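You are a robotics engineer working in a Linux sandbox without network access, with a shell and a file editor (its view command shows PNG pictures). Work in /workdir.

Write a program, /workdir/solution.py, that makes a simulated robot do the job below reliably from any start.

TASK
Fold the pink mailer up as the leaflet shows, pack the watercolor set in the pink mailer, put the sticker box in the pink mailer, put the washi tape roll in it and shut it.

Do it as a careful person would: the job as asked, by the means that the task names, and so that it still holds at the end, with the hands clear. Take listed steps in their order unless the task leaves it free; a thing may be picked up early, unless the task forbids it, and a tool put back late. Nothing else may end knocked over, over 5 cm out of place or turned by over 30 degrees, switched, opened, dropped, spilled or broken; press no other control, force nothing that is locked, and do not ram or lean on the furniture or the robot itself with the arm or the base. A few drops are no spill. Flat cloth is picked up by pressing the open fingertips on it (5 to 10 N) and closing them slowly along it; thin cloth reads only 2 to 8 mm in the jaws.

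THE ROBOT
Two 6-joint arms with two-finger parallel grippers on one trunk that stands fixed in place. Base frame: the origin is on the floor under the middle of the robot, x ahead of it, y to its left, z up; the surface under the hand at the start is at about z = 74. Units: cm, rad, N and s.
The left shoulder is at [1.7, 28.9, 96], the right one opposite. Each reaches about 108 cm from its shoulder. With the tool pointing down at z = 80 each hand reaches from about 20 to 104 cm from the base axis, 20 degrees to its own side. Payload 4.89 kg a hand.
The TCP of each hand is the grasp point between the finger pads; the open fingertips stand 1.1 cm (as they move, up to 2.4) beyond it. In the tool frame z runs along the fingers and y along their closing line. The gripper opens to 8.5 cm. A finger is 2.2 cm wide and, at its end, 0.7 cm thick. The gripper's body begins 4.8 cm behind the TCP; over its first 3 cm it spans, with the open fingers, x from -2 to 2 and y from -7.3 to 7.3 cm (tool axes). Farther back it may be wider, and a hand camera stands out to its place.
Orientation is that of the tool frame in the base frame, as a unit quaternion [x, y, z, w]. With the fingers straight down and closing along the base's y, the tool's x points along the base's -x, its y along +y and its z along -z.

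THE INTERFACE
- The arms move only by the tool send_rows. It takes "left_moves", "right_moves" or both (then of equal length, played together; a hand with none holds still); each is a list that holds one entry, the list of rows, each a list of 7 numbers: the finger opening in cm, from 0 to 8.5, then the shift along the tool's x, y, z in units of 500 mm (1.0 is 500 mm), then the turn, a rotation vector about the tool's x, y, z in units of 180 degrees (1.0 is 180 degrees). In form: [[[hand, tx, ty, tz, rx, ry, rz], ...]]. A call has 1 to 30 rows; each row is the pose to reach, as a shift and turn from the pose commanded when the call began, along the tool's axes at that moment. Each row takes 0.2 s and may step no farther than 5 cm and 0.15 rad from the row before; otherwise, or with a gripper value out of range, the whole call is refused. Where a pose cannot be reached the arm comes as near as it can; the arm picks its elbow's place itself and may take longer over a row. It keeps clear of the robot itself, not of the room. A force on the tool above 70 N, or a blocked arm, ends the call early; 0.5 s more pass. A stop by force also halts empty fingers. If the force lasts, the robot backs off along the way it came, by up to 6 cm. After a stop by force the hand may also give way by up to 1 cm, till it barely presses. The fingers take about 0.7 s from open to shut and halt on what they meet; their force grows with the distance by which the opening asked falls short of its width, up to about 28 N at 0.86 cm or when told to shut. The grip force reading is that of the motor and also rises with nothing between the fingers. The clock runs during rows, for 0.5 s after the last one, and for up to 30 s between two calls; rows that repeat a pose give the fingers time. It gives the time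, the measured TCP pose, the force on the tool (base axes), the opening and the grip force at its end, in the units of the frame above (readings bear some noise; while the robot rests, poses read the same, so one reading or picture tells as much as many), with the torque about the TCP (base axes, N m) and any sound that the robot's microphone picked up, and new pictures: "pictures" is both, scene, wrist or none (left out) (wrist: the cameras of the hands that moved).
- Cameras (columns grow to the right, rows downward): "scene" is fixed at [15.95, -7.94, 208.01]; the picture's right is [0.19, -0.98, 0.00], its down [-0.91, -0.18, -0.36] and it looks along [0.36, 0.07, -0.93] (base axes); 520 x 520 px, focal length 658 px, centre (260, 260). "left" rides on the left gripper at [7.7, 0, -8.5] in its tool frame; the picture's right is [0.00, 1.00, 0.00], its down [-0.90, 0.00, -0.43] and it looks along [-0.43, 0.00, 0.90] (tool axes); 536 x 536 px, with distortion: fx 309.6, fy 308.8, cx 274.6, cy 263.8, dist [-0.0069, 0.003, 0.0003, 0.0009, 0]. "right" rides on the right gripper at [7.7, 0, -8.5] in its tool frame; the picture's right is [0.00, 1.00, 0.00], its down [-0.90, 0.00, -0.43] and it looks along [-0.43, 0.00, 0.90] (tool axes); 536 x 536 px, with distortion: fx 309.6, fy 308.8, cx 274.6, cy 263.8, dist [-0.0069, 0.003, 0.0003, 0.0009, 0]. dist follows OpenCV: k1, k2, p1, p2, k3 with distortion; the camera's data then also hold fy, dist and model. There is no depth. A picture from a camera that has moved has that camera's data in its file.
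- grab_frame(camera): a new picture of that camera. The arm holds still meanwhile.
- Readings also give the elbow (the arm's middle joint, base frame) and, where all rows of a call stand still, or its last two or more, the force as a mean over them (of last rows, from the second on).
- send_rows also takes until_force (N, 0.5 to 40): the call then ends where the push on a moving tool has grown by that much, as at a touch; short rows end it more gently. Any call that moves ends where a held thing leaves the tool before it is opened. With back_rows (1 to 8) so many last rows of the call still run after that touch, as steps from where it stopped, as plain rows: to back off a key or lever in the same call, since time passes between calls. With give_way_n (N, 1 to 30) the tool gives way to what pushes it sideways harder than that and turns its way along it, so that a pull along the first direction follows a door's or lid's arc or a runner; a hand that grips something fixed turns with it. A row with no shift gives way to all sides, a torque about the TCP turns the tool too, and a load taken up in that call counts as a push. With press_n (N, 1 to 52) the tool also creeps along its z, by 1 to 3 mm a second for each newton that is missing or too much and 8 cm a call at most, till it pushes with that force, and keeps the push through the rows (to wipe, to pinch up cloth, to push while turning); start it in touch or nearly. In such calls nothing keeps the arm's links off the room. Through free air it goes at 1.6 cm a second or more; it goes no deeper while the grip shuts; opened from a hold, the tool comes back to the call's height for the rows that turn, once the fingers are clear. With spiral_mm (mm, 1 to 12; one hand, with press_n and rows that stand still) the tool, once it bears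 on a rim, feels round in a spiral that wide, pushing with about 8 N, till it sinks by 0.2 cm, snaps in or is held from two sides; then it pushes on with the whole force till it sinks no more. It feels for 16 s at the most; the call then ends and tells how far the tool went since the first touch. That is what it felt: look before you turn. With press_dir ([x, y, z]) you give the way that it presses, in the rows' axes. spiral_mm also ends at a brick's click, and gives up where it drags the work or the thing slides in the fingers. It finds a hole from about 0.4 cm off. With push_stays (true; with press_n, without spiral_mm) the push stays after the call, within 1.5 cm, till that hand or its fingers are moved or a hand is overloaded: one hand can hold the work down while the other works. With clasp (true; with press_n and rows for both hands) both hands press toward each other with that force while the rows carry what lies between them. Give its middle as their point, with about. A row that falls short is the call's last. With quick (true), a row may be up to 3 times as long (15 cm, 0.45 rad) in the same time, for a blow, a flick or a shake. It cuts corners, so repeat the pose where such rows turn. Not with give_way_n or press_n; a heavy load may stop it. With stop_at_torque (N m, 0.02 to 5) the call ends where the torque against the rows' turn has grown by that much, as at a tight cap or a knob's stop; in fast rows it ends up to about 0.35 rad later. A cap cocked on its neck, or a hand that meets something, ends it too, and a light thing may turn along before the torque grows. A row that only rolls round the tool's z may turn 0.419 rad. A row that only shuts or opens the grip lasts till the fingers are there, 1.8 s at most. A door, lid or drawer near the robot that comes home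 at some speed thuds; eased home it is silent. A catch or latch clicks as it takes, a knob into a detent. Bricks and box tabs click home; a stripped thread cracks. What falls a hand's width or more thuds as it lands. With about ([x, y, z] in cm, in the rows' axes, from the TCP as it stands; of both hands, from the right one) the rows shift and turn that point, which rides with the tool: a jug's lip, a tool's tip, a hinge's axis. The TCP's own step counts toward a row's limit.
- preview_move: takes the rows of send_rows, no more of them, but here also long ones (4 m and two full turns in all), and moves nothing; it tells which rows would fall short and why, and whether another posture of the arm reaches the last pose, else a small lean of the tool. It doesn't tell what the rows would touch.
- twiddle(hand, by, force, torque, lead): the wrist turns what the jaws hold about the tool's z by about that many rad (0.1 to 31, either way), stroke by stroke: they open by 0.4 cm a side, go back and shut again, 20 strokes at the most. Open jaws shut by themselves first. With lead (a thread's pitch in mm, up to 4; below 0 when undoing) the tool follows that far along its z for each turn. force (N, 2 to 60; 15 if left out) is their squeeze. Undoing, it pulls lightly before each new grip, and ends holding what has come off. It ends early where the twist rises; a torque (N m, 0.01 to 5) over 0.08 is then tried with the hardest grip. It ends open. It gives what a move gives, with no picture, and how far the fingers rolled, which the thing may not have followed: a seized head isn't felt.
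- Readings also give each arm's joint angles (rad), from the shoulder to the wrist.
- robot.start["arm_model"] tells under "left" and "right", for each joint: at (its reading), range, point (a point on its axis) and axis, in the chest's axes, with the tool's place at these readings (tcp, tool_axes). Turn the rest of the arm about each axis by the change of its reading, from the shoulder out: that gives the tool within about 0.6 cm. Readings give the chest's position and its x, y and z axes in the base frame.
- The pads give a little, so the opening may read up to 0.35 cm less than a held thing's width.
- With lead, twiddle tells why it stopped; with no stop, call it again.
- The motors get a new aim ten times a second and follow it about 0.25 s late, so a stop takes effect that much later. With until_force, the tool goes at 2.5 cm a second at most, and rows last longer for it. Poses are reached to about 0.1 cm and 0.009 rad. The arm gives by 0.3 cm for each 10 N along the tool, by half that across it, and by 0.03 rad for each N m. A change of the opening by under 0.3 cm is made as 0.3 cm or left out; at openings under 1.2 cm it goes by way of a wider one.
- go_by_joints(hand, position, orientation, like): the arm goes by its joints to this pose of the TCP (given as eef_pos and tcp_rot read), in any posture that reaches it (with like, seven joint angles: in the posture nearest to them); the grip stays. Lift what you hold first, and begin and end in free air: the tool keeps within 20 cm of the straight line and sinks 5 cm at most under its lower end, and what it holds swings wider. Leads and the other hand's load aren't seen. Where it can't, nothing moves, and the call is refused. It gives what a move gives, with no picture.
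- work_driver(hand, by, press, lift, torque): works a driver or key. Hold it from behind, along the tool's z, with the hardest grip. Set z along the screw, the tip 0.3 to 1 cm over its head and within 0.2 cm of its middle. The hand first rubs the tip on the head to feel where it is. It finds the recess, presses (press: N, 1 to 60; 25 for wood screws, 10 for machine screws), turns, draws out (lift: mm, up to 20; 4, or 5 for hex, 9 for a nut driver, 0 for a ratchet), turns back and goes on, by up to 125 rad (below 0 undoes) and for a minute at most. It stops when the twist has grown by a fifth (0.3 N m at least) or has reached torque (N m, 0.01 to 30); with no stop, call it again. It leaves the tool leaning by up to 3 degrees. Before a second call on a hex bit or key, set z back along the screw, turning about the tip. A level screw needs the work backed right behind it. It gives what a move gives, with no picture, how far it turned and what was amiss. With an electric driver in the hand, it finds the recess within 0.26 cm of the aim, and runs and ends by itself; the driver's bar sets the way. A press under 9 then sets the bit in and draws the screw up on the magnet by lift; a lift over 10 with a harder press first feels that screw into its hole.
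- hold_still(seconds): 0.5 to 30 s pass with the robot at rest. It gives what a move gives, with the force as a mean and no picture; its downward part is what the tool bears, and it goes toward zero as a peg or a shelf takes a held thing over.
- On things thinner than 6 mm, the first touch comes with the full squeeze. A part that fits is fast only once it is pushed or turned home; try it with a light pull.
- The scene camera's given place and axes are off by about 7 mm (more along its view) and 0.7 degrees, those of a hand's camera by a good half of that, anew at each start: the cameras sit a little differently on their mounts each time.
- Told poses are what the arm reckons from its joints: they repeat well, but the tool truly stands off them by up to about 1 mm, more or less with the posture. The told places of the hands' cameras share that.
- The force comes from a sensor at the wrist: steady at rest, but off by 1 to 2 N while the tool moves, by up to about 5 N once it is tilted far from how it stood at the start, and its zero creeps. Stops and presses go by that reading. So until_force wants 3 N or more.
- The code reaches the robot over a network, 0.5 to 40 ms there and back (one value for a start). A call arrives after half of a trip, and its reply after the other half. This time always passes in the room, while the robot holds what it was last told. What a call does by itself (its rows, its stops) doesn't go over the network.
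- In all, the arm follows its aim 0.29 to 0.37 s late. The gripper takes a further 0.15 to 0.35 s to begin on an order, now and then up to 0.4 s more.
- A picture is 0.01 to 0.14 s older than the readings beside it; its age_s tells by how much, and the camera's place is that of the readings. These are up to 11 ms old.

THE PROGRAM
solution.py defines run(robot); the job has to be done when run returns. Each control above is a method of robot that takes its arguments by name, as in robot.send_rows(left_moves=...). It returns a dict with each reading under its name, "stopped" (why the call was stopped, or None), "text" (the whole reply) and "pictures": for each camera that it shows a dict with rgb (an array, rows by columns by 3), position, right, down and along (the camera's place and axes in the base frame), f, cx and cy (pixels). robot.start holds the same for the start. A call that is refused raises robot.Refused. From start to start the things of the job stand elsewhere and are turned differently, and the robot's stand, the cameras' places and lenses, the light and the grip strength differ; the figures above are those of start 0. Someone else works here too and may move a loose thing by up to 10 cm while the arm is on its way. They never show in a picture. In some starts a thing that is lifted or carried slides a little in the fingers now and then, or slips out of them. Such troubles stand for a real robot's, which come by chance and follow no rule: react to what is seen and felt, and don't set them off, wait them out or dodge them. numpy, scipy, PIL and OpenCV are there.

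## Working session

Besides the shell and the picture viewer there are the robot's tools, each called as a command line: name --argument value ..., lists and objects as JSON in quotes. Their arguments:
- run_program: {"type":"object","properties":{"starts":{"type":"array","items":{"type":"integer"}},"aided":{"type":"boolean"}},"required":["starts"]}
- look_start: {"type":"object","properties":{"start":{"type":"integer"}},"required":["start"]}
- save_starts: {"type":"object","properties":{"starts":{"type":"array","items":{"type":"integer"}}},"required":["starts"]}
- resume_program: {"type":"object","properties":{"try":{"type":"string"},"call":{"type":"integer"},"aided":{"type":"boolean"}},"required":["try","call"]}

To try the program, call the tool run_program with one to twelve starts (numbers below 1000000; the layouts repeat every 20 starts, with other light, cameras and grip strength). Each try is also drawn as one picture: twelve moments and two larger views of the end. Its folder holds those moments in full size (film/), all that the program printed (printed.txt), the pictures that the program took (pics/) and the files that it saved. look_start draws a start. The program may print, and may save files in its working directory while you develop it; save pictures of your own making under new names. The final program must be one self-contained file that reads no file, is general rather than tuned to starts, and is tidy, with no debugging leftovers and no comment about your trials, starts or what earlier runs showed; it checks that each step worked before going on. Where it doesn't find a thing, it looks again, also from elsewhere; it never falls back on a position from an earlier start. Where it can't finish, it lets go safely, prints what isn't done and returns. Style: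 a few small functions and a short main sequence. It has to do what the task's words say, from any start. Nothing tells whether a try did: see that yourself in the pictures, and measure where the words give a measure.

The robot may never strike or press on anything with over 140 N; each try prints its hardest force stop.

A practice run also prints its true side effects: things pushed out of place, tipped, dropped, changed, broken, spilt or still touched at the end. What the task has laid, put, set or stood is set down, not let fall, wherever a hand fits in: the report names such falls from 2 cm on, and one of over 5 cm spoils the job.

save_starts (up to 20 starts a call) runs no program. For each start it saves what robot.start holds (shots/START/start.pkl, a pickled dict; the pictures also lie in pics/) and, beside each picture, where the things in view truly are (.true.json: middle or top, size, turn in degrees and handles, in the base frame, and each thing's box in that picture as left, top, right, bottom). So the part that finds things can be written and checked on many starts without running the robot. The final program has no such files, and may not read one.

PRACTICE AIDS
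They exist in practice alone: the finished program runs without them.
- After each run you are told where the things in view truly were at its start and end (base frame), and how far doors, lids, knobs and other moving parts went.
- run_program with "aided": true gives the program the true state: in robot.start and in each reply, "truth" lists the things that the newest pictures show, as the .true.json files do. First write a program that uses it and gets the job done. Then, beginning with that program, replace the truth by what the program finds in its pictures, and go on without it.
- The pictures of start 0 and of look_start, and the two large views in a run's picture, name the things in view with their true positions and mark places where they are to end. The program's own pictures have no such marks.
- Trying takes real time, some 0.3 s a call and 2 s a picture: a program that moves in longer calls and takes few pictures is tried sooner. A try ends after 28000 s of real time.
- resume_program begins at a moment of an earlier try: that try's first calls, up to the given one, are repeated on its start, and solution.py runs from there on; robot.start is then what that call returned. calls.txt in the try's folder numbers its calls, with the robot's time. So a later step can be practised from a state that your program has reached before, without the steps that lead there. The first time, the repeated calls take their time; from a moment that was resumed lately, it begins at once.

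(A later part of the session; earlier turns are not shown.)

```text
truly, parts that move: pink mailer left inner wall turns from 90 (shut) to 0 (open) degrees: 0 at the start, 0 to 0 on the way, 0 at the end; pink mailer right lid wing turns from 90 (shut) to 0 (open) degrees: 0 at the start, 0 to 0 on the way, 0 at the end; pink mailer left wall top turns from 90 (shut) to 0 (open) degrees: 0 at the start, 0 to 0 on the way, 0 at the end; pink mailer right back ear turns from 90 (shut) to 0 (open) degrees: 0 at the start, 0 to 0 on the way, -0 at the end; pink mailer left outer wall turns from 90 (shut) to 0 (open) degrees: -0 at the start, -0 to -0 on the way, 0 at the end; pink mailer right inner wall turns from 90 (shut) to 0 (open) degrees: 0 at the start, 0 to 0 on the way, 0 at the end; pink mailer right wall top turns from 90 (shut) to 0 (open) degrees: 0 at the start, 0 to 0 on the way, 0 at the end; pink mailer left front ear turns from 90 (shut) to 0 (open) degrees: -0 at the start, -0 to -0 on the way, 0 at the end
 16 survey edge 39.67 (-0.07 -0.05 0.2) (0.00 -0.08 0.2) (0.20 -0.23 -1.8) (-0.08 -0.07 0.0)
    goal y 0 ['water']
 19 t 35 slide_to_edge: [61.8 -9.4 61](0.06 -0.12 0.0) mm1 
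 40 t 63 slide_to_edge: [61.8 -9.4 61](0.08 -0.13 0.0) mm1 
   stop stopped in row 2 (right hand): the force on the tool passed its limit at 70 N (the readings are from after the call 46 stroke<slide_to_edge
trouble: stopped in row 2 (right hand): the force on the tool passed its limit at 70 N (the readings are from after the stop); the commanded pose is now the measured one
 56 t 86 MAIN: [61.7 -9.4 61](0.05 -0.14 0.0) mm1 
    goal y 0 []
 59 t 91 slide_to_edge: [61.7 -9.4 61](0.04 -0.11 0.0) mm1 
 71 t111 slide_to_edge: [56.4 -7.2 9](0.15 -0.08 -0.4) mm2 
 83 t133 slide_to_edge: [42.0 -0.5 -89](-0.01 -0.06 -0.2) mm0 
   stop stopped in row 6 (left hand): the held thing left the tool; the commanded pose is now the measured one call 95 shift<MAIN
trouble: the watercolor set slipped from the fingers
105 t161 MAIN: [42.0 -0.5 -89](-0.02 -0.05 -0.2) mm0 
end t188 calls 125 real 743 14:35

start 25: the program ran to its end; ended at 203 s after 152 calls; force stops 0; side effects: none; picture: runs/038_start25/film.png
truly, at the start (base frame, cm): pink mailer middle [66.9, 2.8, 74.1], turned -161.0 degrees; watercolor set middle [56.9, 22.5, 74.8], turned 165.0 degrees; pink mailer inside top [67.0, 2.5, 74.3], turned -161.0 degrees; sticker box middle [56.7, -29.8, 74.8], turned 173.0 degrees; washi tape roll middle [68.6, -36.1, 74.8], turned 133.0 degrees; pink mailer tuck flap middle [75.3, -21.8, 74.1], turned to -0.0 degrees (shut 90.0, open 0.0); pink mailer right lid wing middle [63.1, -17.1, 74.1], turned to 0.0 degrees (shut 90.0, open 0.0); pink mailer lid middle [72.6, -13.9, 74.1], turned to -0.0 degrees (shut 90.0, open 0.0); cup lid middle [58.0, 34.0, 75.1], turned 90.0 degrees; pink mailer right front ear middle [53.7, 7.6, 74.1], turned to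 -0.0 degrees (shut 90.0, open 0.0); pink mailer front wall middle [64.0, 11.2, 74.1], turned to 0.0 degrees (shut 90.0, open 0.0); pink mailer right back ear middle [59.3, -9.0, 74.1], turned to 0.0 degrees (shut 90.0, open 0.0); cup lid middle [66.2, 34.0, 75.1], turned 90.0 degrees; poaching cup middle [58.0, 42.5, 75.8], turned -90.0 degrees; pink mailer back wall middle [69.8, -5.6, 74.1], turned to -0.0 degrees (shut 90.0, open 0.0); pink mailer left lid wing middle [82.2, -10.6, 74.1], turned to 0.0 degrees (shut 90.0, open 0.0)
truly, at the end (base frame, cm): pink mailer middle [66.9, 2.8, 74.1], turned -161.0 degrees; watercolor set middle [56.9, 22.5, 74.8], turned 165.0 degrees; pink mailer inside top [67.0, 2.5, 74.3], turned -161.0 degrees; sticker box middle [56.7, -29.8, 74.8], turned 173.0 degrees; washi tape roll middle [68.6, -36.1, 74.8], turned 133.0 degrees; cup lid middle [66.2, 34.0, 75.1], turned 90.0 degrees; pink mailer right lid wing middle [63.1, -17.1, 74.1], turned to 0.0 degrees (shut 90.0, open 0.0); cup lid middle [74.4, 34.0, 75.1], turned 90.0 degrees; pink mailer tuck flap middle [75.3, -21.8, 74.1], turned to -0.0 degrees (shut 90.0, open 0.0); cup lid middle [58.0, 34.0, 75.1], turned 90.0 degrees; pink mailer lid middle [72.6, -13.9, 74.1], turned to -0.0 degrees (shut 90.0, open 0.0); poaching cup middle [66.2, 42.5, 75.8], turned -90.0 degrees; poaching cup middle [74.4, 42.5, 75.8], turned -90.0 degrees; poaching cup middle [58.0, 42.5, 75.8], turned -90.0 degrees; pink mailer left front ear middle [74.5, 14.7, 74.1], turned to -0.0 degrees (shut 90.0, open 0.0); pink mailer right back ear middle [59.3, -9.0, 74.1], turned to 0.0 degrees (shut 90.0, open 0.0)
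truly, parts that move: pink mailer tuck flap turns from 90 (shut) to 0 (open) degrees: -0 at the start, -0 to -0 on the way, -0 at the end; pink mailer right lid wing turns from 90 (shut) to 0 (open) degrees: 0 at the start, 0 to 0 on the way, 0 at the end; pink mailer lid turns from 90 (shut) to 0 (open) degrees: -0 at the start, -0 to -0 on the way, -0 at the end; pink mailer right front ear turns from 90 (shut) to 0 (open) degrees: -0 at the start, -0 to -0 on the way, -0 at the end; pink mailer front wall turns from 90 (shut) to 0 (open) degrees: 0 at the start, 0 to 0 on the way, 0 at the end; pink mailer right back ear turns from 90 (shut) to 0 (open) degrees: 0 at the start, 0 to 0 on the way, 0 at the end; pink mailer back wall turns from 90 (shut) to 0 (open) degrees: -0 at the start, -0 to -0 on the way, -0 at the end; pink mailer left lid wing turns from 90 (shut) to 0 (open) degrees: 0 at the start, 0 to 0 on the way, 0 at the end
 16 survey edge 49.69 (-0.07 0.08 -0.1) (0.06 0.15 0.3) (0.05 -0.00 -0.1) (-0.06 -0.02 0.0)
    goal y 2 ['water']
 19 t 35 slide_to_edge: [66.9 2.8 -161](-0.00 0.02 -0.1) mm2 
trouble: there is no room for the watercolor set
 29 t 48 slide_to_edge: [66.9 2.8 -161](-0.03 0.05 -0.1) mm2 
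trouble: there is no room for the watercolor set
 39 t 60 slide_to_edge: [66.9 2.9 -161](0.00 0.06 -0.1) mm2 
trouble: there is no room for the watercolor set
 49 t 72 slide_to_edge: [66.9 2.9 -161](-0.01 0.05 -0.2) mm2 
trouble: a step kept failing
 59 t 85 MAIN: [66.9 2.8 -161](0.00 0.04 -0.1) mm2 
    goal y 2 ['water']
 62 t 90 slide_to_edge: [66.9 2.8 -161](-0.01 0.03 -0.1) mm2 
trouble: there is no room for the watercolor set
 72 t103 slide_to_edge: [66.9 2.8 -161](-0.00 0.05 -0.1) mm2 
trouble: there is no room for the watercolor set
 82 t115 slide_to_edge: [66.9 2.9 -161](0.01 0.06 -0.1) mm2 
trouble: there is no room for the watercolor set
 92 t128 slide_to_edge: [66.9 2.9 -161](-0.03 0.06 -0.1) mm2 
trouble: a step kept failing
102 t140 MAIN: [66.9 2.9 -161](0.02 0.06 -0.2) mm2 
    goal y 2 ['water']
105 t146 slide_to_edge: [66.9 2.8 -161](-0.01 0.04 -0.1) mm2 
trouble: there is no room for the watercolor set
115 t158 slide_to_edge: [66.9 2.9 -161](0.00 0.05 -0.1) mm2 
trouble: there is no room for the watercolor set
125 t171 slide_to_edge: [66.9 2.8 -161](-0.00 0.01 -0.1) mm2 
trouble: there is no room for the watercolor set
135 t183 slide_to_edge: [66.9 2.8 -161](-0.01 0.04 -0.1) mm2 
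trouble: a step kept failing
145 t196 MAIN: [66.9 2.8 -161](-0.02 0.04 -0.2) mm2 
gave up a step kept failing
end t203 calls 152 real 726 14:35

start 32: the program ran to its end; ended at 80 s after 51 calls; force stops 0; side effects: none; picture: runs/038_start32/film.png
truly, at the start (base frame, cm): pink mailer middle [68.5, -5.0, 74.1], turned 5.0 degrees; watercolor set middle [72.7, 34.7, 74.8], turned 57.0 degrees; pink mailer inside top [68.5, -4.6, 74.3], turned 5.0 degrees; sticker box middle [73.7, -25.3, 74.8], turned -167.0 degrees; washi tape roll middle [58.9, -32.1, 74.8], turned -127.0 degrees; pink mailer left lid wing middle [56.9, 11.7, 74.1], turned to 0.0 degrees (shut 90.0, open 0.0); pink mailer tuck flap middle [66.3, 20.9, 74.1], turned to -0.0 degrees (shut 90.0, open 0.0); pink mailer lid middle [67.0, 12.5, 74.1], turned to -0.0 degrees (shut 90.0, open 0.0); pink mailer left back ear middle [56.8, 2.8, 74.1], turned to 0.0 degrees (shut 90.0, open 0.0); pink mailer back wall middle [67.7, 3.8, 74.1], turned to -0.0 degrees (shut 90.0, open 0.0); pink mailer right lid wing middle [77.1, 13.4, 74.1], turned to 0.0 degrees (shut 90.0, open 0.0); pink mailer left outer wall middle [56.4, -6.1, 74.1], turned to -0.0 degrees (shut 90.0, open 0.0); pink mailer left wall top middle [52.9, -6.4, 74.1], turned to -0.0 degrees (shut 90.0, open 0.0); pink mailer left inner wall middle [49.4, -6.7, 74.1], turned to -0.0 degrees (shut 90.0, open 0.0); cup lid middle [58.0, 44.0, 75.1], turned 90.0 degrees; pink mailer front wall middle [69.3, -13.9, 74.1], turned to 0.0 degrees (shut 90.0, open 0.0)
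truly, at the end (base frame, cm): pink mailer middle [51.9, 1.5, 74.2], turned -89.0 degrees; watercolor set middle [72.7, 34.7, 74.8], turned 57.0 degrees; pink mailer inside top [52.3, 1.5, 74.3], turned -89.0 degrees; sticker box middle [73.7, -25.3, 74.8], turned -167.0 degrees; washi tape roll middle [58.9, -32.1, 74.8], turned -127.0 degrees; pink mailer left inner wall middle [51.7, 20.7, 74.2], turned to 0.0 degrees (shut 90.0, open 0.0); pink mailer right inner wall middle [52.2, -17.7, 74.2], turned to 0.0 degrees (shut 90.0, open 0.0); pink mailer left wall top middle [51.7, 17.2, 74.2], turned to 0.0 degrees (shut 90.0, open 0.0); pink mailer right wall top middle [52.1, -14.2, 74.2], turned to -0.0 degrees (shut 90.0, open 0.0); pink mailer left outer wall middle [51.8, 13.6, 74.2], turned to 0.0 degrees (shut 90.0, open 0.0); pink mailer right outer wall middle [52.1, -10.6, 74.2], turned to 0.0 degrees (shut 90.0, open 0.0); pink mailer right front ear middle [43.3, -9.7, 74.1], turned to 0.0 degrees (shut 90.0, open 0.0); pink mailer left back ear middle [60.5, 12.6, 74.2], turned to 0.0 degrees (shut 90.0, open 0.0); pink mailer left front ear middle [43.0, 12.4, 74.1], turned to -0.0 degrees (shut 90.0, open 0.0); pink mailer right back ear middle [60.8, -9.4, 74.2], turned to 0.0 degrees (shut 90.0, open 0.0); cup lid middle [66.2, 44.0, 75.1], turned 90.0 degrees
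truly, parts that move: pink mailer left lid wing turns from 90 (shut) to 0 (open) degrees: 0 at the start, 0 to 0 on the way, 0 at the end; pink mailer tuck flap turns from 90 (shut) to 0 (open) degrees: -0 at the start, -0 to -0 on the way, -0 at the end; pink mailer lid turns from 90 (shut) to 0 (open) degrees: -0 at the start, -0 to -0 on the way, 0 at the end; pink mailer left back ear turns from 90 (shut) to 0 (open) degrees: 0 at the start, 0 to 0 on the way, 0 at the end; pink mailer back wall turns from 90 (shut) to 0 (open) degrees: -0 at the start, -0 to -0 on the way, -0 at the end; pink mailer right lid wing turns from 90 (shut) to 0 (open) degrees: 0 at the start, 0 to 0 on the way, 0 at the end; pink mailer left outer wall turns from 90 (shut) to 0 (open) degrees: -0 at the start, -0 to -0 on the way, 0 at the end; pink mailer left wall top turns from 90 (shut) to 0 (open) degrees: -0 at the start, -0 to -0 on the way, 0 at the end
 16 survey edge 49.60 (-0.13 0.01 -0.1) (-0.08 -0.00 0.1) (-0.16 0.05 0.1) (-0.06 0.10 0.0)
    goal y 2 []
 19 t 35 slide_to_edge: [68.5 -5.0 5](0.05 0.02 -0.1) mm2 
 31 t 55 slide_to_edge: [51.8 1.5 -89](-0.09 -0.00 -0.2) mm0 
end t80 calls 51 real 319 14:35

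start 23: the program ran to its end; ended at 140 s after 90 calls; force stops 0; side effects: none; picture: runs/038_start23/film.png
truly, at the start (base frame, cm): pink mailer middle [59.8, 6.1, 74.1], turned -14.0 degrees; watercolor set middle [44.7, 28.9, 74.8], turned 177.0 degrees; pink mailer inside top [59.9, 6.5, 74.3], turned -14.0 degrees; sticker box middle [44.8, -18.2, 74.8], turned 157.0 degrees; washi tape roll middle [61.9, -17.5, 74.8], turned -7.0 degrees; pink mailer left lid wing middle [54.5, 25.7, 74.1], turned to 0.0 degrees (shut 90.0, open 0.0); cup lid middle [56.2, 44.0, 75.1], turned 90.0 degrees; pink mailer tuck flap middle [66.3, 31.3, 74.1], turned to -0.0 degrees (shut 90.0, open 0.0); pink mailer lid middle [64.2, 23.2, 74.1], turned to -0.0 degrees (shut 90.0, open 0.0); cup lid middle [48.0, 44.0, 75.1], turned 90.0 degrees; cup lid middle [64.4, 44.0, 75.1], turned 90.0 degrees; pink mailer left back ear middle [51.4, 17.4, 74.1], turned to 0.0 degrees (shut 90.0, open 0.0); pink mailer front wall middle [57.6, -2.5, 74.1], turned to 0.0 degrees (shut 90.0, open 0.0); pink mailer right front ear middle [68.3, -5.1, 74.1], turned to -0.0 degrees (shut 90.0, open 0.0); pink mailer back wall middle [62.1, 14.8, 74.1], turned to -0.0 degrees (shut 90.0, open 0.0); poaching cup middle [56.2, 52.5, 75.8], turned -90.0 degrees
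truly, at the end (base frame, cm): pink mailer middle [42.2, -1.7, 74.2], turned -90.0 degrees; watercolor set middle [44.6, 28.9, 74.8], turned 177.0 degrees; pink mailer inside top [42.6, -1.7, 74.3], turned -90.0 degrees; sticker box middle [47.8, -35.1, 74.8], turned 90.0 degrees; washi tape roll middle [62.3, -28.5, 74.8], turned -6.0 degrees; pink mailer left inner wall middle [42.3, 17.5, 74.2], turned to 0.0 degrees (shut 90.0, open 0.0); pink mailer right inner wall middle [42.1, -20.9, 74.2], turned to 0.0 degrees (shut 90.0, open 0.0); pink mailer left wall top middle [42.3, 14.0, 74.2], turned to 0.0 degrees (shut 90.0, open 0.0); pink mailer right wall top middle [42.1, -17.4, 74.2], turned to -0.0 degrees (shut 90.0, open 0.0); pink mailer left outer wall middle [42.3, 10.4, 74.2], turned to 0.0 degrees (shut 90.0, open 0.0); pink mailer right outer wall middle [42.2, -13.8, 74.2], turned to 0.0 degrees (shut 90.0, open 0.0); pink mailer left front ear middle [33.5, 9.3, 74.1], turned to 0.0 degrees (shut 90.0, open 0.0); pink mailer right front ear middle [33.4, -12.7, 74.1], turned to 0.0 degrees (shut 90.0, open 0.0); pink mailer right back ear middle [50.9, -12.8, 74.2], turned to 0.0 degrees (shut 90.0, open 0.0); pink mailer left back ear middle [51.0, 9.2, 74.2], turned to 0.0 degrees (shut 90.0, open 0.0); cup lid middle [48.0, 44.0, 75.1], turned 90.0 degrees
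truly, parts that move: pink mailer left lid wing turns from 90 (shut) to 0 (open) degrees: 0 at the start, 0 to 0 on the way, 0 at the end; pink mailer tuck flap turns from 90 (shut) to 0 (open) degrees: -0 at the start, -0 to -0 on the way, -0 at the end; pink mailer lid turns from 90 (shut) to 0 (open) degrees: -0 at the start, -0 to -0 on the way, 0 at the end; pink mailer left back ear turns from 90 (shut) to 0 (open) degrees: 0 at the start, 0 to 0 on the way, 0 at the end; pink mailer front wall turns from 90 (shut) to 0 (open) degrees: 0 at the start, 0 to 0 on the way, 0 at the end; pink mailer right front ear turns from 90 (shut) to 0 (open) degrees: -0 at the start, -0 to -0 on the way, 0 at the end; pink mailer back wall turns from 90 (shut) to 0 (open) degrees: -0 at the start, -0 to -0 on the way, -0 at the end; pink mailer left front ear turns from 90 (shut) to 0 (open) degrees: -0 at the start, -0 to -0 on the way, 0 at the end
 16 survey edge 39.60 (-0.06 0.07 -0.4) (-0.11 -0.14 0.8) (0.13 0.12 0.7) (0.03 0.03 0.0)
    goal y -2 ['stick', 'washi']
 19 t 35 slide_to_edge: [59.9 6.1 -14](0.07 0.01 -0.3) mm3 
    load stick (-0.25 -0.34 -0.8) dz 0.10 tilt 0 w 5.96 f 8
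    load washi (-0.23 0.03 0.0) dz 0.00 tilt 0 w 4.37 f 20
 58 t 90 slide_to_edge: [59.9 6.1 -14](0.08 0.01 -0.3) mm3 
 70 t112 slide_to_edge: [42.2 -1.7 -90](-0.01 -0.03 -0.2) mm1 
end t140 calls 90 real 564 14:35

start 20: the program ran to its end; ended at 80 s after 51 calls; force stops 0; side effects: none; picture: runs/038_start20/film.png
truly, at the start (base frame, cm): pink mailer middle [56.3, -13.3, 74.1], turned -38.0 degrees; watercolor set middle [58.4, 28.4, 74.8], turned -145.0 degrees; pink mailer inside top [56.5, -13.0, 74.3], turned -38.0 degrees; sticker box middle [55.5, -38.6, 74.8], turned -89.0 degrees; washi tape roll middle [81.9, -33.1, 74.8], turned 149.0 degrees; pink mailer tuck flap middle [72.3, 7.2, 74.1], turned to -0.0 degrees (shut 90.0, open 0.0); pink mailer left lid wing middle [59.2, 6.8, 74.1], turned to 0.0 degrees (shut 90.0, open 0.0); pink mailer lid middle [67.2, 0.6, 74.1], turned to -0.0 degrees (shut 90.0, open 0.0); pink mailer left back ear middle [53.0, 0.4, 74.1], turned to 0.0 degrees (shut 90.0, open 0.0); cup lid middle [64.4, 39.0, 75.1], turned 90.0 degrees; cup lid middle [72.6, 39.0, 75.1], turned 90.0 degrees; pink mailer right front ear middle [59.6, -27.0, 74.1], turned to -0.0 degrees (shut 90.0, open 0.0); yellow painting t-shirt middle [64.7, -63.0, 76.2], its own corners (two of the hem, then the upper outer ends) [[59.7, -65.3, 74.3], [65.1, -62.4, 74.2], [68.0, -69.2, 74.1], [60.3, -51.5, 74.1]], the middle of its top edge [69.2, -59.5, 74.2], 22% lying open; pink mailer back wall middle [61.8, -6.3, 74.1], turned to -0.0 degrees (shut 90.0, open 0.0); cup lid middle [56.2, 39.0, 75.1], turned 90.0 degrees; pink mailer right lid wing middle [75.1, -5.6, 74.1], turned to 0.0 degrees (shut 90.0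, open 0.0)
truly, at the end (base frame, cm): pink mailer middle [42.0, -2.5, 74.2], turned -89.0 degrees; watercolor set middle [58.4, 28.4, 74.8], turned -145.0 degrees; pink mailer inside top [42.4, -2.5, 74.3], turned -89.0 degrees; sticker box middle [55.5, -38.6, 74.8], turned -89.0 degrees; washi tape roll middle [81.9, -33.1, 74.8], turned 149.0 degrees; pink mailer right inner wall middle [42.2, -21.7, 74.2], turned to 0.0 degrees (shut 90.0, open 0.0); pink mailer left inner wall middle [41.7, 16.7, 74.2], turned to 0.0 degrees (shut 90.0, open 0.0); pink mailer right wall top middle [42.2, -18.2, 74.2], turned to -0.0 degrees (shut 90.0, open 0.0); pink mailer left wall top middle [41.8, 13.2, 74.2], turned to 0.0 degrees (shut 90.0, open 0.0); pink mailer right outer wall middle [42.1, -14.6, 74.2], turned to 0.0 degrees (shut 90.0, open 0.0); pink mailer left outer wall middle [41.8, 9.6, 74.2], turned to 0.0 degrees (shut 90.0, open 0.0); pink mailer right front ear middle [33.4, -13.6, 74.1], turned to 0.0 degrees (shut 90.0, open 0.0); pink mailer left back ear middle [50.6, 8.6, 74.2], turned to 0.0 degrees (shut 90.0, open 0.0); pink mailer left front ear middle [33.1, 8.4, 74.1], turned to -0.0 degrees (shut 90.0, open 0.0); pink mailer right back ear middle [50.9, -13.4, 74.2], turned to -0.0 degrees (shut 90.0, open 0.0); cup lid middle [56.2, 39.0, 75.1], turned 90.0 degrees
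truly, parts that move: pink mailer tuck flap turns from 90 (shut) to 0 (open) degrees: -0 at the start, -0 to -0 on the way, -0 at the end; pink mailer left lid wing turns from 90 (shut) to 0 (open) degrees: 0 at the start, 0 to 0.1 on the way, 0.1 at the end; pink mailer lid turns from 90 (shut) to 0 (open) degrees: -0 at the start, -0 to -0 on the way, 0 at the end; pink mailer left back ear turns from 90 (shut) to 0 (open) degrees: 0 at the start, 0 to 0 on the way, 0 at the end; pink mailer right front ear turns from 90 (shut) to 0 (open) degrees: -0 at the start, -0 to -0 on the way, 0 at the end; pink mailer back wall turns from 90 (shut) to 0 (open) degrees: -0 at the start, -0 to -0 on the way, -0 at the end; pink mailer right lid wing turns from 90 (shut) to 0 (open) degrees: 0 at the start, 0 to 0 on the way, 0 at the end; pink mailer front wall turns from 90 (shut) to 0 (open) degrees: 0 at the start, 0 to 0 on the way, 0 at the end
 16 survey edge 39.60 (-0.12 0.06 0.1) (-0.08 0.02 1.0) (-0.10 0.09 1.1) (-0.08 0.06 0.0)
    goal y -2 []
 19 t 34 slide_to_edge: [56.2 -13.3 -38](-0.07 0.00 0.2) mm1 
 31 t 54 slide_to_edge: [41.9 -2.5 -89](-0.12 -0.00 -0.1) mm0 
end t80 calls 51 real 340 14:35

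start 27: the program ran to its end; ended at 100 s after 68 calls; force stops 0; side effects: none; picture: runs/038_start27/film.png
truly, at the start (base frame, cm): pink mailer middle [54.3, -10.9, 74.1], turned -94.0 degrees; watercolor set middle [49.1, 30.2, 74.8], turned -142.0 degrees; pink mailer inside top [54.7, -11.0, 74.3], turned -94.0 degrees; sticker box middle [61.3, -36.8, 74.8], turned 72.0 degrees; washi tape roll middle [70.7, -36.5, 74.8], turned -158.0 degrees; yellow painting t-shirt middle [69.7, -63.0, 76.2], its own corners (two of the hem, then the upper outer ends) [[64.7, -65.3, 74.3], [70.1, -62.4, 74.2], [73.0, -69.2, 74.1], [65.3, -51.5, 74.1]], the middle of its top edge [74.2, -59.5, 74.2], 22% lying open; pink mailer right inner wall middle [52.9, -30.1, 74.1], turned to 0.0 degrees (shut 90.0, open 0.0); pink mailer left inner wall middle [55.6, 8.2, 74.1], turned to 0.0 degrees (shut 90.0, open 0.0); pink mailer left wall top middle [55.4, 4.7, 74.1], turned to 0.0 degrees (shut 90.0, open 0.0); pink mailer right wall top middle [53.1, -26.6, 74.1], turned to 0.0 degrees (shut 90.0, open 0.0); pink mailer left outer wall middle [55.1, 1.1, 74.1], turned to -0.0 degrees (shut 90.0, open 0.0); pink mailer left front ear middle [46.3, 0.7, 74.1], turned to -0.0 degrees (shut 90.0, open 0.0); pink mailer left back ear middle [63.8, -0.6, 74.1], turned to 0.0 degrees (shut 90.0, open 0.0); pink mailer right outer wall middle [53.4, -23.0, 74.1], turned to -0.0 degrees (shut 90.0, open 0.0); pink mailer right back ear middle [62.2, -22.5, 74.1], turned to 0.0 degrees (shut 90.0, open 0.0); pink mailer right lid wing middle [71.2, -22.3, 74.1], turned to 0.0 degrees (shut 90.0, open 0.0)
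truly, at the end (base frame, cm): pink mailer middle [47.2, -2.3, 74.2], turned -89.0 degrees; watercolor set middle [49.2, 30.3, 74.8], turned -143.0 degrees; pink mailer inside top [47.6, -2.3, 74.3], turned -89.0 degrees; sticker box middle [61.3, -36.8, 74.8], turned 72.0 degrees; washi tape roll middle [70.7, -36.5, 74.8], turned -158.0 degrees; pink mailer left inner wall middle [47.0, 16.9, 74.2], turned to 0.0 degrees (shut 90.0, open 0.0); pink mailer right inner wall middle [47.5, -21.5, 74.2], turned to 0.0 degrees (shut 90.0, open 0.0); pink mailer left wall top middle [47.0, 13.4, 74.2], turned to 0.0 degrees (shut 90.0, open 0.0); pink mailer right wall top middle [47.4, -18.0, 74.2], turned to 0.0 degrees (shut 90.0, open 0.0); pink mailer left outer wall middle [47.1, 9.8, 74.2], turned to 0.0 degrees (shut 90.0, open 0.0); pink mailer right outer wall middle [47.4, -14.4, 74.2], turned to 0.0 degrees (shut 90.0, open 0.0); pink mailer left back ear middle [55.8, 8.8, 74.2], turned to 0.0 degrees (shut 90.0, open 0.0); cup lid middle [53.0, 39.0, 75.1], turned 90.0 degrees; pink mailer right front ear middle [38.6, -13.4, 74.1], turned to 0.0 degrees (shut 90.0, open 0.0); pink mailer left front ear middle [38.3, 8.6, 74.1], turned to 0.0 degrees (shut 90.0, open 0.0); pink mailer right back ear middle [56.1, -13.2, 74.2], turned to -0.0 degrees (shut 90.0, open 0.0)
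truly, parts that move: pink mailer right inner wall turns from 90 (shut) to 0 (open) degrees: 0 at the start, 0 to 0 on the way, 0 at the end; pink mailer left inner wall turns from 90 (shut) to 0 (open) degrees: 0 at the start, 0 to 0 on the way, 0 at the end; pink mailer left wall top turns from 90 (shut) to 0 (open) degrees: 0 at the start, 0 to 0 on the way, 0 at the end; pink mailer right wall top turns from 90 (shut) to 0 (open) degrees: 0 at the start, 0 to 0 on the way, 0 at the end; pink mailer left outer wall turns from 90 (shut) to 0 (open) degrees: -0 at the start, -0 to -0 on the way, 0 at the end; pink mailer left front ear turns from 90 (shut) to 0 (open) degrees: -0 at the start, -0 to -0 on the way, 0 at the end; pink mailer left back ear turns from 90 (shut) to 0 (open) degrees: 0 at the start, 0 to 0 on the way, 0 at the end; pink mailer right outer wall turns from 90 (shut) to 0 (open) degrees: -0 at the start, -0 to -0 on the way, 0 at the end
 33 survey edge 44.72 (-0.07 0.01 -0.3) (0.20 0.15 -0.8) (0.03 -0.08 -0.1) (-0.09 -0.04 0.0)
    goal y -2 []
 36 t 57 slide_to_edge: [54.3 -10.9 -94](-0.04 -0.02 -0.2) mm2 
 48 t 75 slide_to_edge: [47.2 -2.4 -89](-0.03 -0.07 -0.4) mm1 
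    load water (-0.05 0.23 -3.0) dz 0.05 tilt 0 w 7.21 f 19
end t100 calls 68 real 436 14:34

start 22: the program ran to its end; ended at 215 s after 152 calls; force stops 0; side effects: none; picture: runs/038_start22/film.png
truly, at the start (base frame, cm): pink mailer middle [70.0, -3.8, 74.1], turned -70.0 degrees; watercolor set middle [76.4, 18.6, 74.8], turned 21.0 degrees; pink mailer inside top [70.3, -3.6, 74.3], turned -70.0 degrees; sticker box middle [71.3, -42.9, 74.8], turned 48.0 degrees; washi tape roll middle [62.6, -29.1, 74.8], turned 109.0 degrees; pink mailer right front ear middle [65.4, -17.1, 74.1], turned to -0.0 degrees (shut 90.0, open 0.0); pink mailer left front ear middle [58.0, 3.6, 74.1], turned to -0.0 degrees (shut 90.0, open 0.0); pink mailer left wall top middle [64.7, 11.0, 74.1], turned to 0.0 degrees (shut 90.0, open 0.0); pink mailer left inner wall middle [63.5, 14.3, 74.1], turned to 0.0 degrees (shut 90.0, open 0.0); pink mailer left outer wall middle [65.9, 7.6, 74.1], turned to -0.0 degrees (shut 90.0, open 0.0); pink mailer right inner wall middle [76.5, -21.8, 74.1], turned to 0.0 degrees (shut 90.0, open 0.0); pink mailer front wall middle [61.6, -6.8, 74.1], turned to 0.0 degrees (shut 90.0, open 0.0); pink mailer right wall top middle [75.3, -18.5, 74.1], turned to 0.0 degrees (shut 90.0, open 0.0); pink mailer right outer wall middle [74.1, -15.1, 74.1], turned to -0.0 degrees (shut 90.0, open 0.0); pink mailer left back ear middle [74.5, 9.6, 74.1], turned to 0.0 degrees (shut 90.0, open 0.0); pink mailer back wall middle [78.4, -0.7, 74.1], turned to -0.0 degrees (shut 90.0, open 0.0)
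truly, at the end (base frame, cm): pink mailer middle [70.0, -3.8, 74.1], turned -70.0 degrees; watercolor set middle [76.4, 18.6, 74.8], turned 21.0 degrees; pink mailer inside top [70.3, -3.6, 74.3], turned -70.0 degrees; sticker box middle [71.3, -42.9, 74.8], turned 48.0 degrees; washi tape roll middle [62.6, -29.1, 74.8], turned 109.0 degrees; pink mailer right inner wall middle [76.5, -21.8, 74.1], turned to 0.0 degrees (shut 90.0, open 0.0); pink mailer left inner wall middle [63.5, 14.3, 74.1], turned to 0.0 degrees (shut 90.0, open 0.0); pink mailer right wall top middle [75.3, -18.5, 74.1], turned to 0.0 degrees (shut 90.0, open 0.0); cup lid middle [71.2, 34.0, 75.1], turned 90.0 degrees; pink mailer left wall top middle [64.7, 11.0, 74.1], turned to 0.0 degrees (shut 90.0, open 0.0); pink mailer right front ear middle [65.4, -17.1, 74.1], turned to -0.0 degrees (shut 90.0, open 0.0); pink mailer left back ear middle [74.5, 9.6, 74.1], turned to 0.0 degrees (shut 90.0, open 0.0); cup lid middle [63.0, 34.0, 75.1], turned 90.0 degrees; pink mailer right outer wall middle [74.1, -15.1, 74.1], turned to -0.0 degrees (shut 90.0, open 0.0); pink mailer left outer wall middle [65.9, 7.6, 74.1], turned to -0.0 degrees (shut 90.0, open 0.0); cup lid middle [79.4, 34.0, 75.1], turned 90.0 degrees
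truly, parts that move: pink mailer right front ear turns from 90 (shut) to 0 (open) degrees: -0 at the start, -0 to -0 on the way, -0 at the end; pink mailer left front ear turns from 90 (shut) to 0 (open) degrees: -0 at the start, -0 to -0 on the way, -0 at the end; pink mailer left wall top turns from 90 (shut) to 0 (open) degrees: 0 at the start, 0 to 0 on the way, 0 at the end; pink mailer left inner wall turns from 90 (shut) to 0 (open) degrees: 0 at the start, 0 to 0 on the way, 0 at the end; pink mailer left outer wall turns from 90 (shut) to 0 (open) degrees: -0 at the start, -0 to -0 on the way, -0 at the end; pink mailer right inner wall turns from 90 (shut) to 0 (open) degrees: 0 at the start, 0 to 0 on the way, 0 at the end; pink mailer front wall turns from 90 (shut) to 0 (open) degrees: 0 at the start, 0 to 0 on the way, 0 at the end; pink mailer right wall top turns from 90 (shut) to 0 (open) degrees: 0 at the start, 0 to 0 on the way, 0 at the end
 16 survey edge 54.70 (-0.01 0.07 -0.1) (-0.11 -0.08 -0.0) (0.19 0.36 1.1) (0.11 0.01 0.0)
    goal y 2 ['water']
 19 t 36 slide_to_edge: [70.0 -3.7 -70](0.04 0.07 -0.1) mm2 
trouble: there is no room for the watercolor set
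 29 t 49 slide_to_edge: [70.0 -3.8 -70](0.05 0.05 -0.1) mm3 
trouble: there is no room for the watercolor set
 39 t 62 slide_to_edge: [70.0 -3.7 -70](0.02 0.08 -0.1) mm2 
trouble: there is no room for the watercolor set
 49 t 76 slide_to_edge: [70.0 -3.7 -70](0.01 0.08 -0.1) mm3 
trouble: a step kept failing
 59 t 89 MAIN: [70.0 -3.7 -70](0.03 0.07 -0.1) mm3 
    goal y 2 ['water']
 62 t 95 slide_to_edge: [70.0 -3.7 -70](0.03 0.06 -0.1) mm3 
trouble: there is no room for the watercolor set
 72 t108 slide_to_edge: [70.0 -3.7 -70](0.04 0.06 -0.1) mm3 
trouble: there is no room for the watercolor set
 82 t121 slide_to_edge: [70.0 -3.7 -70](0.05 0.08 -0.1) mm3 
trouble: there is no room for the watercolor set
 92 t135 slide_to_edge: [70.0 -3.8 -70](0.04 0.05 -0.1) mm3 
trouble: a step kept failing
102 t148 MAIN: [70.1 -3.7 -70](0.07 0.07 -0.1) mm3 
    goal y 2 ['water']
105 t154 slide_to_edge: [70.0 -3.7 -70](0.04 0.08 -0.1) mm3 
trouble: there is no room for the watercolor set
115 t167 slide_to_edge: [70.0 -3.7 -70](0.03 0.10 -0.0) mm3 
trouble: there is no room for the watercolor set
125 t180 slide_to_edge: [70.0 -3.7 -70](0.04 0.09 -0.1) mm3 
trouble: there is no room for the watercolor set
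135 t194 slide_to_edge: [70.0 -3.8 -70](0.02 0.04 -0.1) mm3 
trouble: a step kept failing
145 t207 MAIN: [70.0 -3.7 -70](0.04 0.06 -0.1) mm3 
gave up a step kept failing
end t215 calls 152 real 839 14:34

start 33: the program ran to its end; ended at 131 s after 90 calls; force stops 0; side effects: none; picture: runs/038_start33/film.png
truly, at the start (base frame, cm): pink mailer middle [63.9, -2.7, 74.1], turned -78.0 degrees; watercolor set middle [62.9, 32.5, 74.8], turned -86.0 degrees; pink mailer inside top [64.3, -2.6, 74.3], turned -78.0 degrees; sticker box middle [55.9, -24.3, 74.8], turned 81.0 degrees; washi tape roll middle [81.9, -21.3, 74.8], turned -40.0 degrees; pink mailer left inner wall middle [59.9, 16.1, 74.1], turned to 0.0 degrees (shut 90.0, open 0.0); pink mailer left wall top middle [60.6, 12.7, 74.1], turned to 0.0 degrees (shut 90.0, open 0.0); pink mailer right inner wall middle [67.9, -21.5, 74.1], turned to 0.0 degrees (shut 90.0, open 0.0); pink mailer left outer wall middle [61.4, 9.2, 74.1], turned to -0.0 degrees (shut 90.0, open 0.0); pink mailer left back ear middle [70.2, 9.9, 74.1], turned to 0.0 degrees (shut 90.0, open 0.0); pink mailer right wall top middle [67.2, -18.0, 74.1], turned to 0.0 degrees (shut 90.0, open 0.0); pink mailer right front ear middle [57.6, -15.3, 74.1], turned to -0.0 degrees (shut 90.0, open 0.0); pink mailer right outer wall middle [66.4, -14.5, 74.1], turned to -0.0 degrees (shut 90.0, open 0.0); pink mailer left lid wing middle [79.1, 10.9, 74.1], turned to 0.0 degrees (shut 90.0, open 0.0); pink mailer left front ear middle [53.0, 6.2, 74.1], turned to -0.0 degrees (shut 90.0, open 0.0); cup lid middle [66.2, 44.0, 75.1], turned 90.0 degrees
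truly, at the end (base frame, cm): pink mailer middle [52.3, -0.2, 74.2], turned -90.0 degrees; watercolor set middle [63.0, 32.5, 74.8], turned -87.0 degrees; pink mailer inside top [52.7, -0.2, 74.3], turned -90.0 degrees; sticker box middle [57.5, -33.0, 74.8], turned 90.0 degrees; washi tape roll middle [82.0, -26.5, 74.8], turned -40.0 degrees; pink mailer left inner wall middle [52.3, 19.0, 74.2], turned to 0.0 degrees (shut 90.0, open 0.0); pink mailer right inner wall middle [52.2, -19.4, 74.2], turned to 0.0 degrees (shut 90.0, open 0.0); pink mailer left wall top middle [52.3, 15.5, 74.2], turned to 0.0 degrees (shut 90.0, open 0.0); pink mailer right wall top middle [52.2, -15.9, 74.2], turned to 0.0 degrees (shut 90.0, open 0.0); pink mailer left outer wall middle [52.3, 11.9, 74.2], turned to 0.0 degrees (shut 90.0, open 0.0); pink mailer right outer wall middle [52.2, -12.3, 74.2], turned to -0.0 degrees (shut 90.0, open 0.0); pink mailer left back ear middle [61.0, 10.8, 74.2], turned to 0.0 degrees (shut 90.0, open 0.0); pink mailer left front ear middle [43.5, 10.8, 74.1], turned to 0.0 degrees (shut 90.0, open 0.0); pink mailer right back ear middle [61.0, -11.2, 74.2], turned to 0.0 degrees (shut 90.0, open 0.0); pink mailer right front ear middle [43.5, -11.2, 74.1], turned to 0.0 degrees (shut 90.0, open 0.0); cup lid middle [58.0, 44.0, 75.1], turned 90.0 degrees
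truly, parts that move: pink mailer left inner wall turns from 90 (shut) to 0 (open) degrees: 0 at the start, 0 to 0 on the way, 0 at the end; pink mailer left wall top turns from 90 (shut) to 0 (open) degrees: 0 at the start, 0 to 0 on the way, 0 at the end; pink mailer right inner wall turns from 90 (shut) to 0 (open) degrees: 0 at the start, 0 to 0 on the way, 0 at the end; pink mailer left outer wall turns from 90 (shut) to 0 (open) degrees: -0 at the start, -0 to -0 on the way, 0 at the end; pink mailer left back ear turns from 90 (shut) to 0 (open) degrees: 0 at the start, 0 to 0 on the way, 0 at the end; pink mailer right wall top turns from 90 (shut) to 0 (open) degrees: 0 at the start, 0 to 0 on the way, 0 at the end; pink mailer right front ear turns from 90 (shut) to 0 (open) degrees: -0 at the start, -0 to -0 on the way, 0 at the end; pink mailer right outer wall turns from 90 (shut) to 0 (open) degrees: -0 at the start, -0 to -0 on the way, -0 at the end
 16 survey edge 49.73 (0.11 0.04 0.1) (0.17 -0.10 -1.3) (0.22 -0.10 -0.4) (0.14 -0.08 0.0)
    goal y 0 ['stick', 'washi']
 19 t 35 slide_to_edge: [64.0 -2.7 -78](0.11 0.00 0.1) mm1 
 58 t 86 slide_to_edge: [64.0 -2.7 -78](0.12 0.03 0.1) mm1 
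 70 t105 slide_to_edge: [52.3 -0.2 -90](-0.01 -0.01 0.0) mm0 
end t130 calls 90 real 558 14:34

start 39: the program ran to its end; ended at 116 s after 74 calls; force stops 0; side effects: none; picture: runs/038_start39/film.png
truly, at the start (base frame, cm): pink mailer middle [49.4, -9.3, 74.1], turned -88.0 degrees; watercolor set middle [46.8, 24.5, 74.8], turned -11.0 degrees; pink mailer inside top [49.8, -9.2, 74.3], turned -88.0 degrees; sticker box middle [50.3, -38.3, 74.8], turned -24.0 degrees; washi tape roll middle [67.7, -37.2, 74.8], turned -51.0 degrees; pink mailer left inner wall middle [48.9, 10.0, 74.1], turned to 0.0 degrees (shut 90.0, open 0.0); pink mailer left wall top middle [49.0, 6.4, 74.1], turned to 0.0 degrees (shut 90.0, open 0.0); pink mailer left back ear middle [57.9, 2.0, 74.1], turned to 0.0 degrees (shut 90.0, open 0.0); pink mailer left outer wall middle [49.1, 2.8, 74.1], turned to -0.0 degrees (shut 90.0, open 0.0); pink mailer left lid wing middle [66.8, 1.3, 74.1], turned to 0.0 degrees (shut 90.0, open 0.0); pink mailer left front ear middle [40.4, 1.5, 74.1], turned to -0.0 degrees (shut 90.0, open 0.0); pink mailer back wall middle [58.3, -9.0, 74.1], turned to -0.0 degrees (shut 90.0, open 0.0); yellow painting t-shirt middle [64.7, -68.0, 76.2], its own corners (two of the hem, then the upper outer ends) [[59.7, -70.3, 74.3], [65.1, -67.4, 74.2], [68.0, -74.2, 74.1], [60.3, -56.5, 74.1]], the middle of its top edge [69.2, -64.5, 74.2], 22% lying open; pink mailer lid middle [67.1, -8.8, 74.1], turned to -0.0 degrees (shut 90.0, open 0.0); cup lid middle [56.2, 34.0, 75.1], turned 90.0 degrees; pink mailer front wall middle [40.5, -9.5, 74.1], turned to -0.0 degrees (shut 90.0, open 0.0)
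truly, at the end (base frame, cm): pink mailer middle [42.1, -0.3, 74.2], turned -89.0 degrees; watercolor set middle [73.6, 25.8, 74.8], turned -90.0 degrees; pink mailer inside top [42.5, -0.3, 74.3], turned -89.0 degrees; sticker box middle [50.3, -38.3, 74.8], turned -24.0 degrees; washi tape roll middle [67.7, -37.2, 74.8], turned -51.0 degrees; pink mailer right inner wall middle [42.3, -19.5, 74.2], turned to 0.0 degrees (shut 90.0, open 0.0); pink mailer left inner wall middle [41.9, 18.9, 74.2], turned to 0.0 degrees (shut 90.0, open 0.0); pink mailer right wall top middle [42.2, -16.0, 74.2], turned to 0.0 degrees (shut 90.0, open 0.0); pink mailer left wall top middle [41.9, 15.4, 74.2], turned to 0.0 degrees (shut 90.0, open 0.0); cup lid middle [48.0, 34.0, 75.1], turned 90.0 degrees; pink mailer left outer wall middle [41.9, 11.8, 74.2], turned to 0.0 degrees (shut 90.0, open 0.0); pink mailer right outer wall middle [42.2, -12.4, 74.2], turned to 0.0 degrees (shut 90.0, open 0.0); cup lid middle [56.2, 34.0, 75.1], turned 90.0 degrees; pink mailer left back ear middle [50.7, 10.8, 74.2], turned to 0.0 degrees (shut 90.0, open 0.0); pink mailer right front ear middle [33.4, -11.4, 74.1], turned to 0.0 degrees (shut 90.0, open 0.0); pink mailer left front ear middle [33.2, 10.6, 74.1], turned to 0.0 degrees (shut 90.0, open 0.0)
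truly, parts that move: pink mailer left inner wall turns from 90 (shut) to 0 (open) degrees: 0 at the start, 0 to 0 on the way, 0 at the end; pink mailer left wall top turns from 90 (shut) to 0 (open) degrees: 0 at the start, 0 to 0 on the way, 0 at the end; pink mailer left back ear turns from 90 (shut) to 0 (open) degrees: 0 at the start, 0 to 0 on the way, 0 at the end; pink mailer left outer wall turns from 90 (shut) to 0 (open) degrees: -0 at the start, -0 to -0 on the way, 0 at the end; pink mailer left lid wing turns from 90 (shut) to 0 (open) degrees: 0 at the start, 0 to 0 on the way, 0 at the end; pink mailer left front ear turns from 90 (shut) to 0 (open) degrees: -0 at the start, -0 to -0 on the way, 0 at the end; pink mailer back wall turns from 90 (shut) to 0 (open) degrees: -0 at the start, -0 to -0 on the way, -0 at the end; pink mailer lid turns from 90 (shut) to 0 (open) degrees: -0 at the start, -0 to -0 on the way, 0 at the end
 16 survey edge 39.65 (-0.02 0.03 -0.4) (0.07 -0.03 0.6) (0.03 0.00 0.7) (0.02 -0.02 0.0)
    goal y 0 ['water']
 19 t 36 slide_to_edge: [49.4 -9.3 -88](0.02 0.04 -0.5) mm3 
 40 t 68 slide_to_edge: [49.4 -9.3 -88](0.03 0.03 -0.4) mm3 
 52 t 87 slide_to_edge: [42.0 -0.4 -89](-0.08 -0.06 -0.5) mm2 
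end t116 calls 74 real 460 14:34

start 30: the program ran to its end; ended at 112 s after 74 calls; force stops 0; side effects: none; picture: runs/038_start30/film.png
truly, at the start (base frame, cm): pink mailer middle [64.2, 3.0, 74.1], turned -81.0 degrees; watercolor set middle [59.2, 29.4, 74.8], turned 79.0 degrees; pink mailer inside top [64.6, 3.1, 74.3], turned -81.0 degrees; sticker box middle [84.2, -23.5, 74.8], turned -35.0 degrees; washi tape roll middle [76.8, -34.5, 74.8], turned -128.0 degrees; pink mailer left front ear middle [53.9, 12.6, 74.1], turned to -0.0 degrees (shut 90.0, open 0.0); pink mailer left wall top middle [61.9, 18.5, 74.1], turned to 0.0 degrees (shut 90.0, open 0.0); pink mailer left inner wall middle [61.3, 22.0, 74.1], turned to 0.0 degrees (shut 90.0, open 0.0); pink mailer left outer wall middle [62.4, 15.0, 74.1], turned to -0.0 degrees (shut 90.0, open 0.0); pink mailer front wall middle [55.5, 1.7, 74.1], turned to 0.0 degrees (shut 90.0, open 0.0); pink mailer left back ear middle [71.2, 15.2, 74.1], turned to 0.0 degrees (shut 90.0, open 0.0); yellow painting t-shirt middle [74.7, -58.0, 76.2], its own corners (two of the hem, then the upper outer ends) [[69.7, -60.3, 74.3], [75.1, -57.4, 74.2], [78.0, -64.2, 74.1], [70.3, -46.5, 74.1]], the middle of its top edge [79.2, -54.5, 74.2], 22% lying open; pink mailer back wall middle [73.0, 4.3, 74.1], turned to -0.0 degrees (shut 90.0, open 0.0); pink mailer right inner wall middle [67.1, -16.0, 74.1], turned to 0.0 degrees (shut 90.0, open 0.0); cup lid middle [58.0, 44.0, 75.1], turned 90.0 degrees; pink mailer left lid wing middle [80.2, 15.6, 74.1], turned to 0.0 degrees (shut 90.0, open 0.0)
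truly, at the end (base frame, cm): pink mailer middle [52.2, 3.8, 74.2], turned -90.0 degrees; watercolor set middle [77.6, 27.6, 74.8], turned 90.0 degrees; pink mailer inside top [52.6, 3.8, 74.3], turned -90.0 degrees; sticker box middle [84.2, -23.5, 74.8], turned -35.0 degrees; washi tape roll middle [76.8, -34.5, 74.8], turned -128.0 degrees; pink mailer left inner wall middle [52.2, 23.0, 74.2], turned to 0.0 degrees (shut 90.0, open 0.0); pink mailer right inner wall middle [52.3, -15.4, 74.2], turned to 0.0 degrees (shut 90.0, open 0.0); pink mailer left wall top middle [52.2, 19.5, 74.2], turned to 0.0 degrees (shut 90.0, open 0.0); pink mailer right wall top middle [52.3, -11.9, 74.2], turned to 0.0 degrees (shut 90.0, open 0.0); pink mailer left outer wall middle [52.2, 15.9, 74.2], turned to -0.0 degrees (shut 90.0, open 0.0); pink mailer right outer wall middle [52.3, -8.3, 74.2], turned to 0.0 degrees (shut 90.0, open 0.0); cup lid middle [58.0, 44.0, 75.1], turned 90.0 degrees; pink mailer left back ear middle [61.0, 14.8, 74.2], turned to 0.0 degrees (shut 90.0, open 0.0); pink mailer left front ear middle [43.5, 14.8, 74.1], turned to 0.0 degrees (shut 90.0, open 0.0); pink mailer right front ear middle [43.5, -7.2, 74.1], turned to 0.0 degrees (shut 90.0, open 0.0); pink mailer right back ear middle [61.0, -7.2, 74.2], turned to 0.0 degrees (shut 90.0, open 0.0)
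truly, parts that move: pink mailer left front ear turns from 90 (shut) to 0 (open) degrees: -0 at the start, -0 to -0 on the way, 0 at the end; pink mailer left wall top turns from 90 (shut) to 0 (open) degrees: 0 at the start, 0 to 0 on the way, 0 at the end; pink mailer left inner wall turns from 90 (shut) to 0 (open) degrees: 0 at the start, 0 to 0 on the way, 0 at the end; pink mailer left outer wall turns from 90 (shut) to 0 (open) degrees: -0 at the start, -0 to -0 on the way, -0 at the end; pink mailer front wall turns from 90 (shut) to 0 (open) degrees: 0 at the start, 0 to 0 on the way, 0 at the end; pink mailer left back ear turns from 90 (shut) to 0 (open) degrees: 0 at the start, 0 to 0 on the way, 0 at the end; pink mailer back wall turns from 90 (shut) to 0 (open) degrees: -0 at the start, -0 to -0 on the way, -0 at the end; pink mailer right inner wall turns from 90 (shut) to 0 (open) degrees: 0 at the start, 0 to 0 on the way, 0 at the end
 16 survey edge 49.72 (0.08 -0.03 -0.5) (0.11 0.02 -0.3) (0.43 0.28 3.1) (0.00 -0.09 0.0)
    goal y 4 ['water']
 19 t 35 slide_to_edge: [64.3 3.0 -81](0.09 -0.03 -0.4) mm2 
 40 t 64 slide_to_edge: [64.3 3.0 -81](0.09 -0.04 -0.4) mm2 
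 52 t 84 slide_to_edge: [52.2 3.7 -90](0.03 -0.07 -0.0) mm0 
end t112 calls 74 real 443 14:35
```

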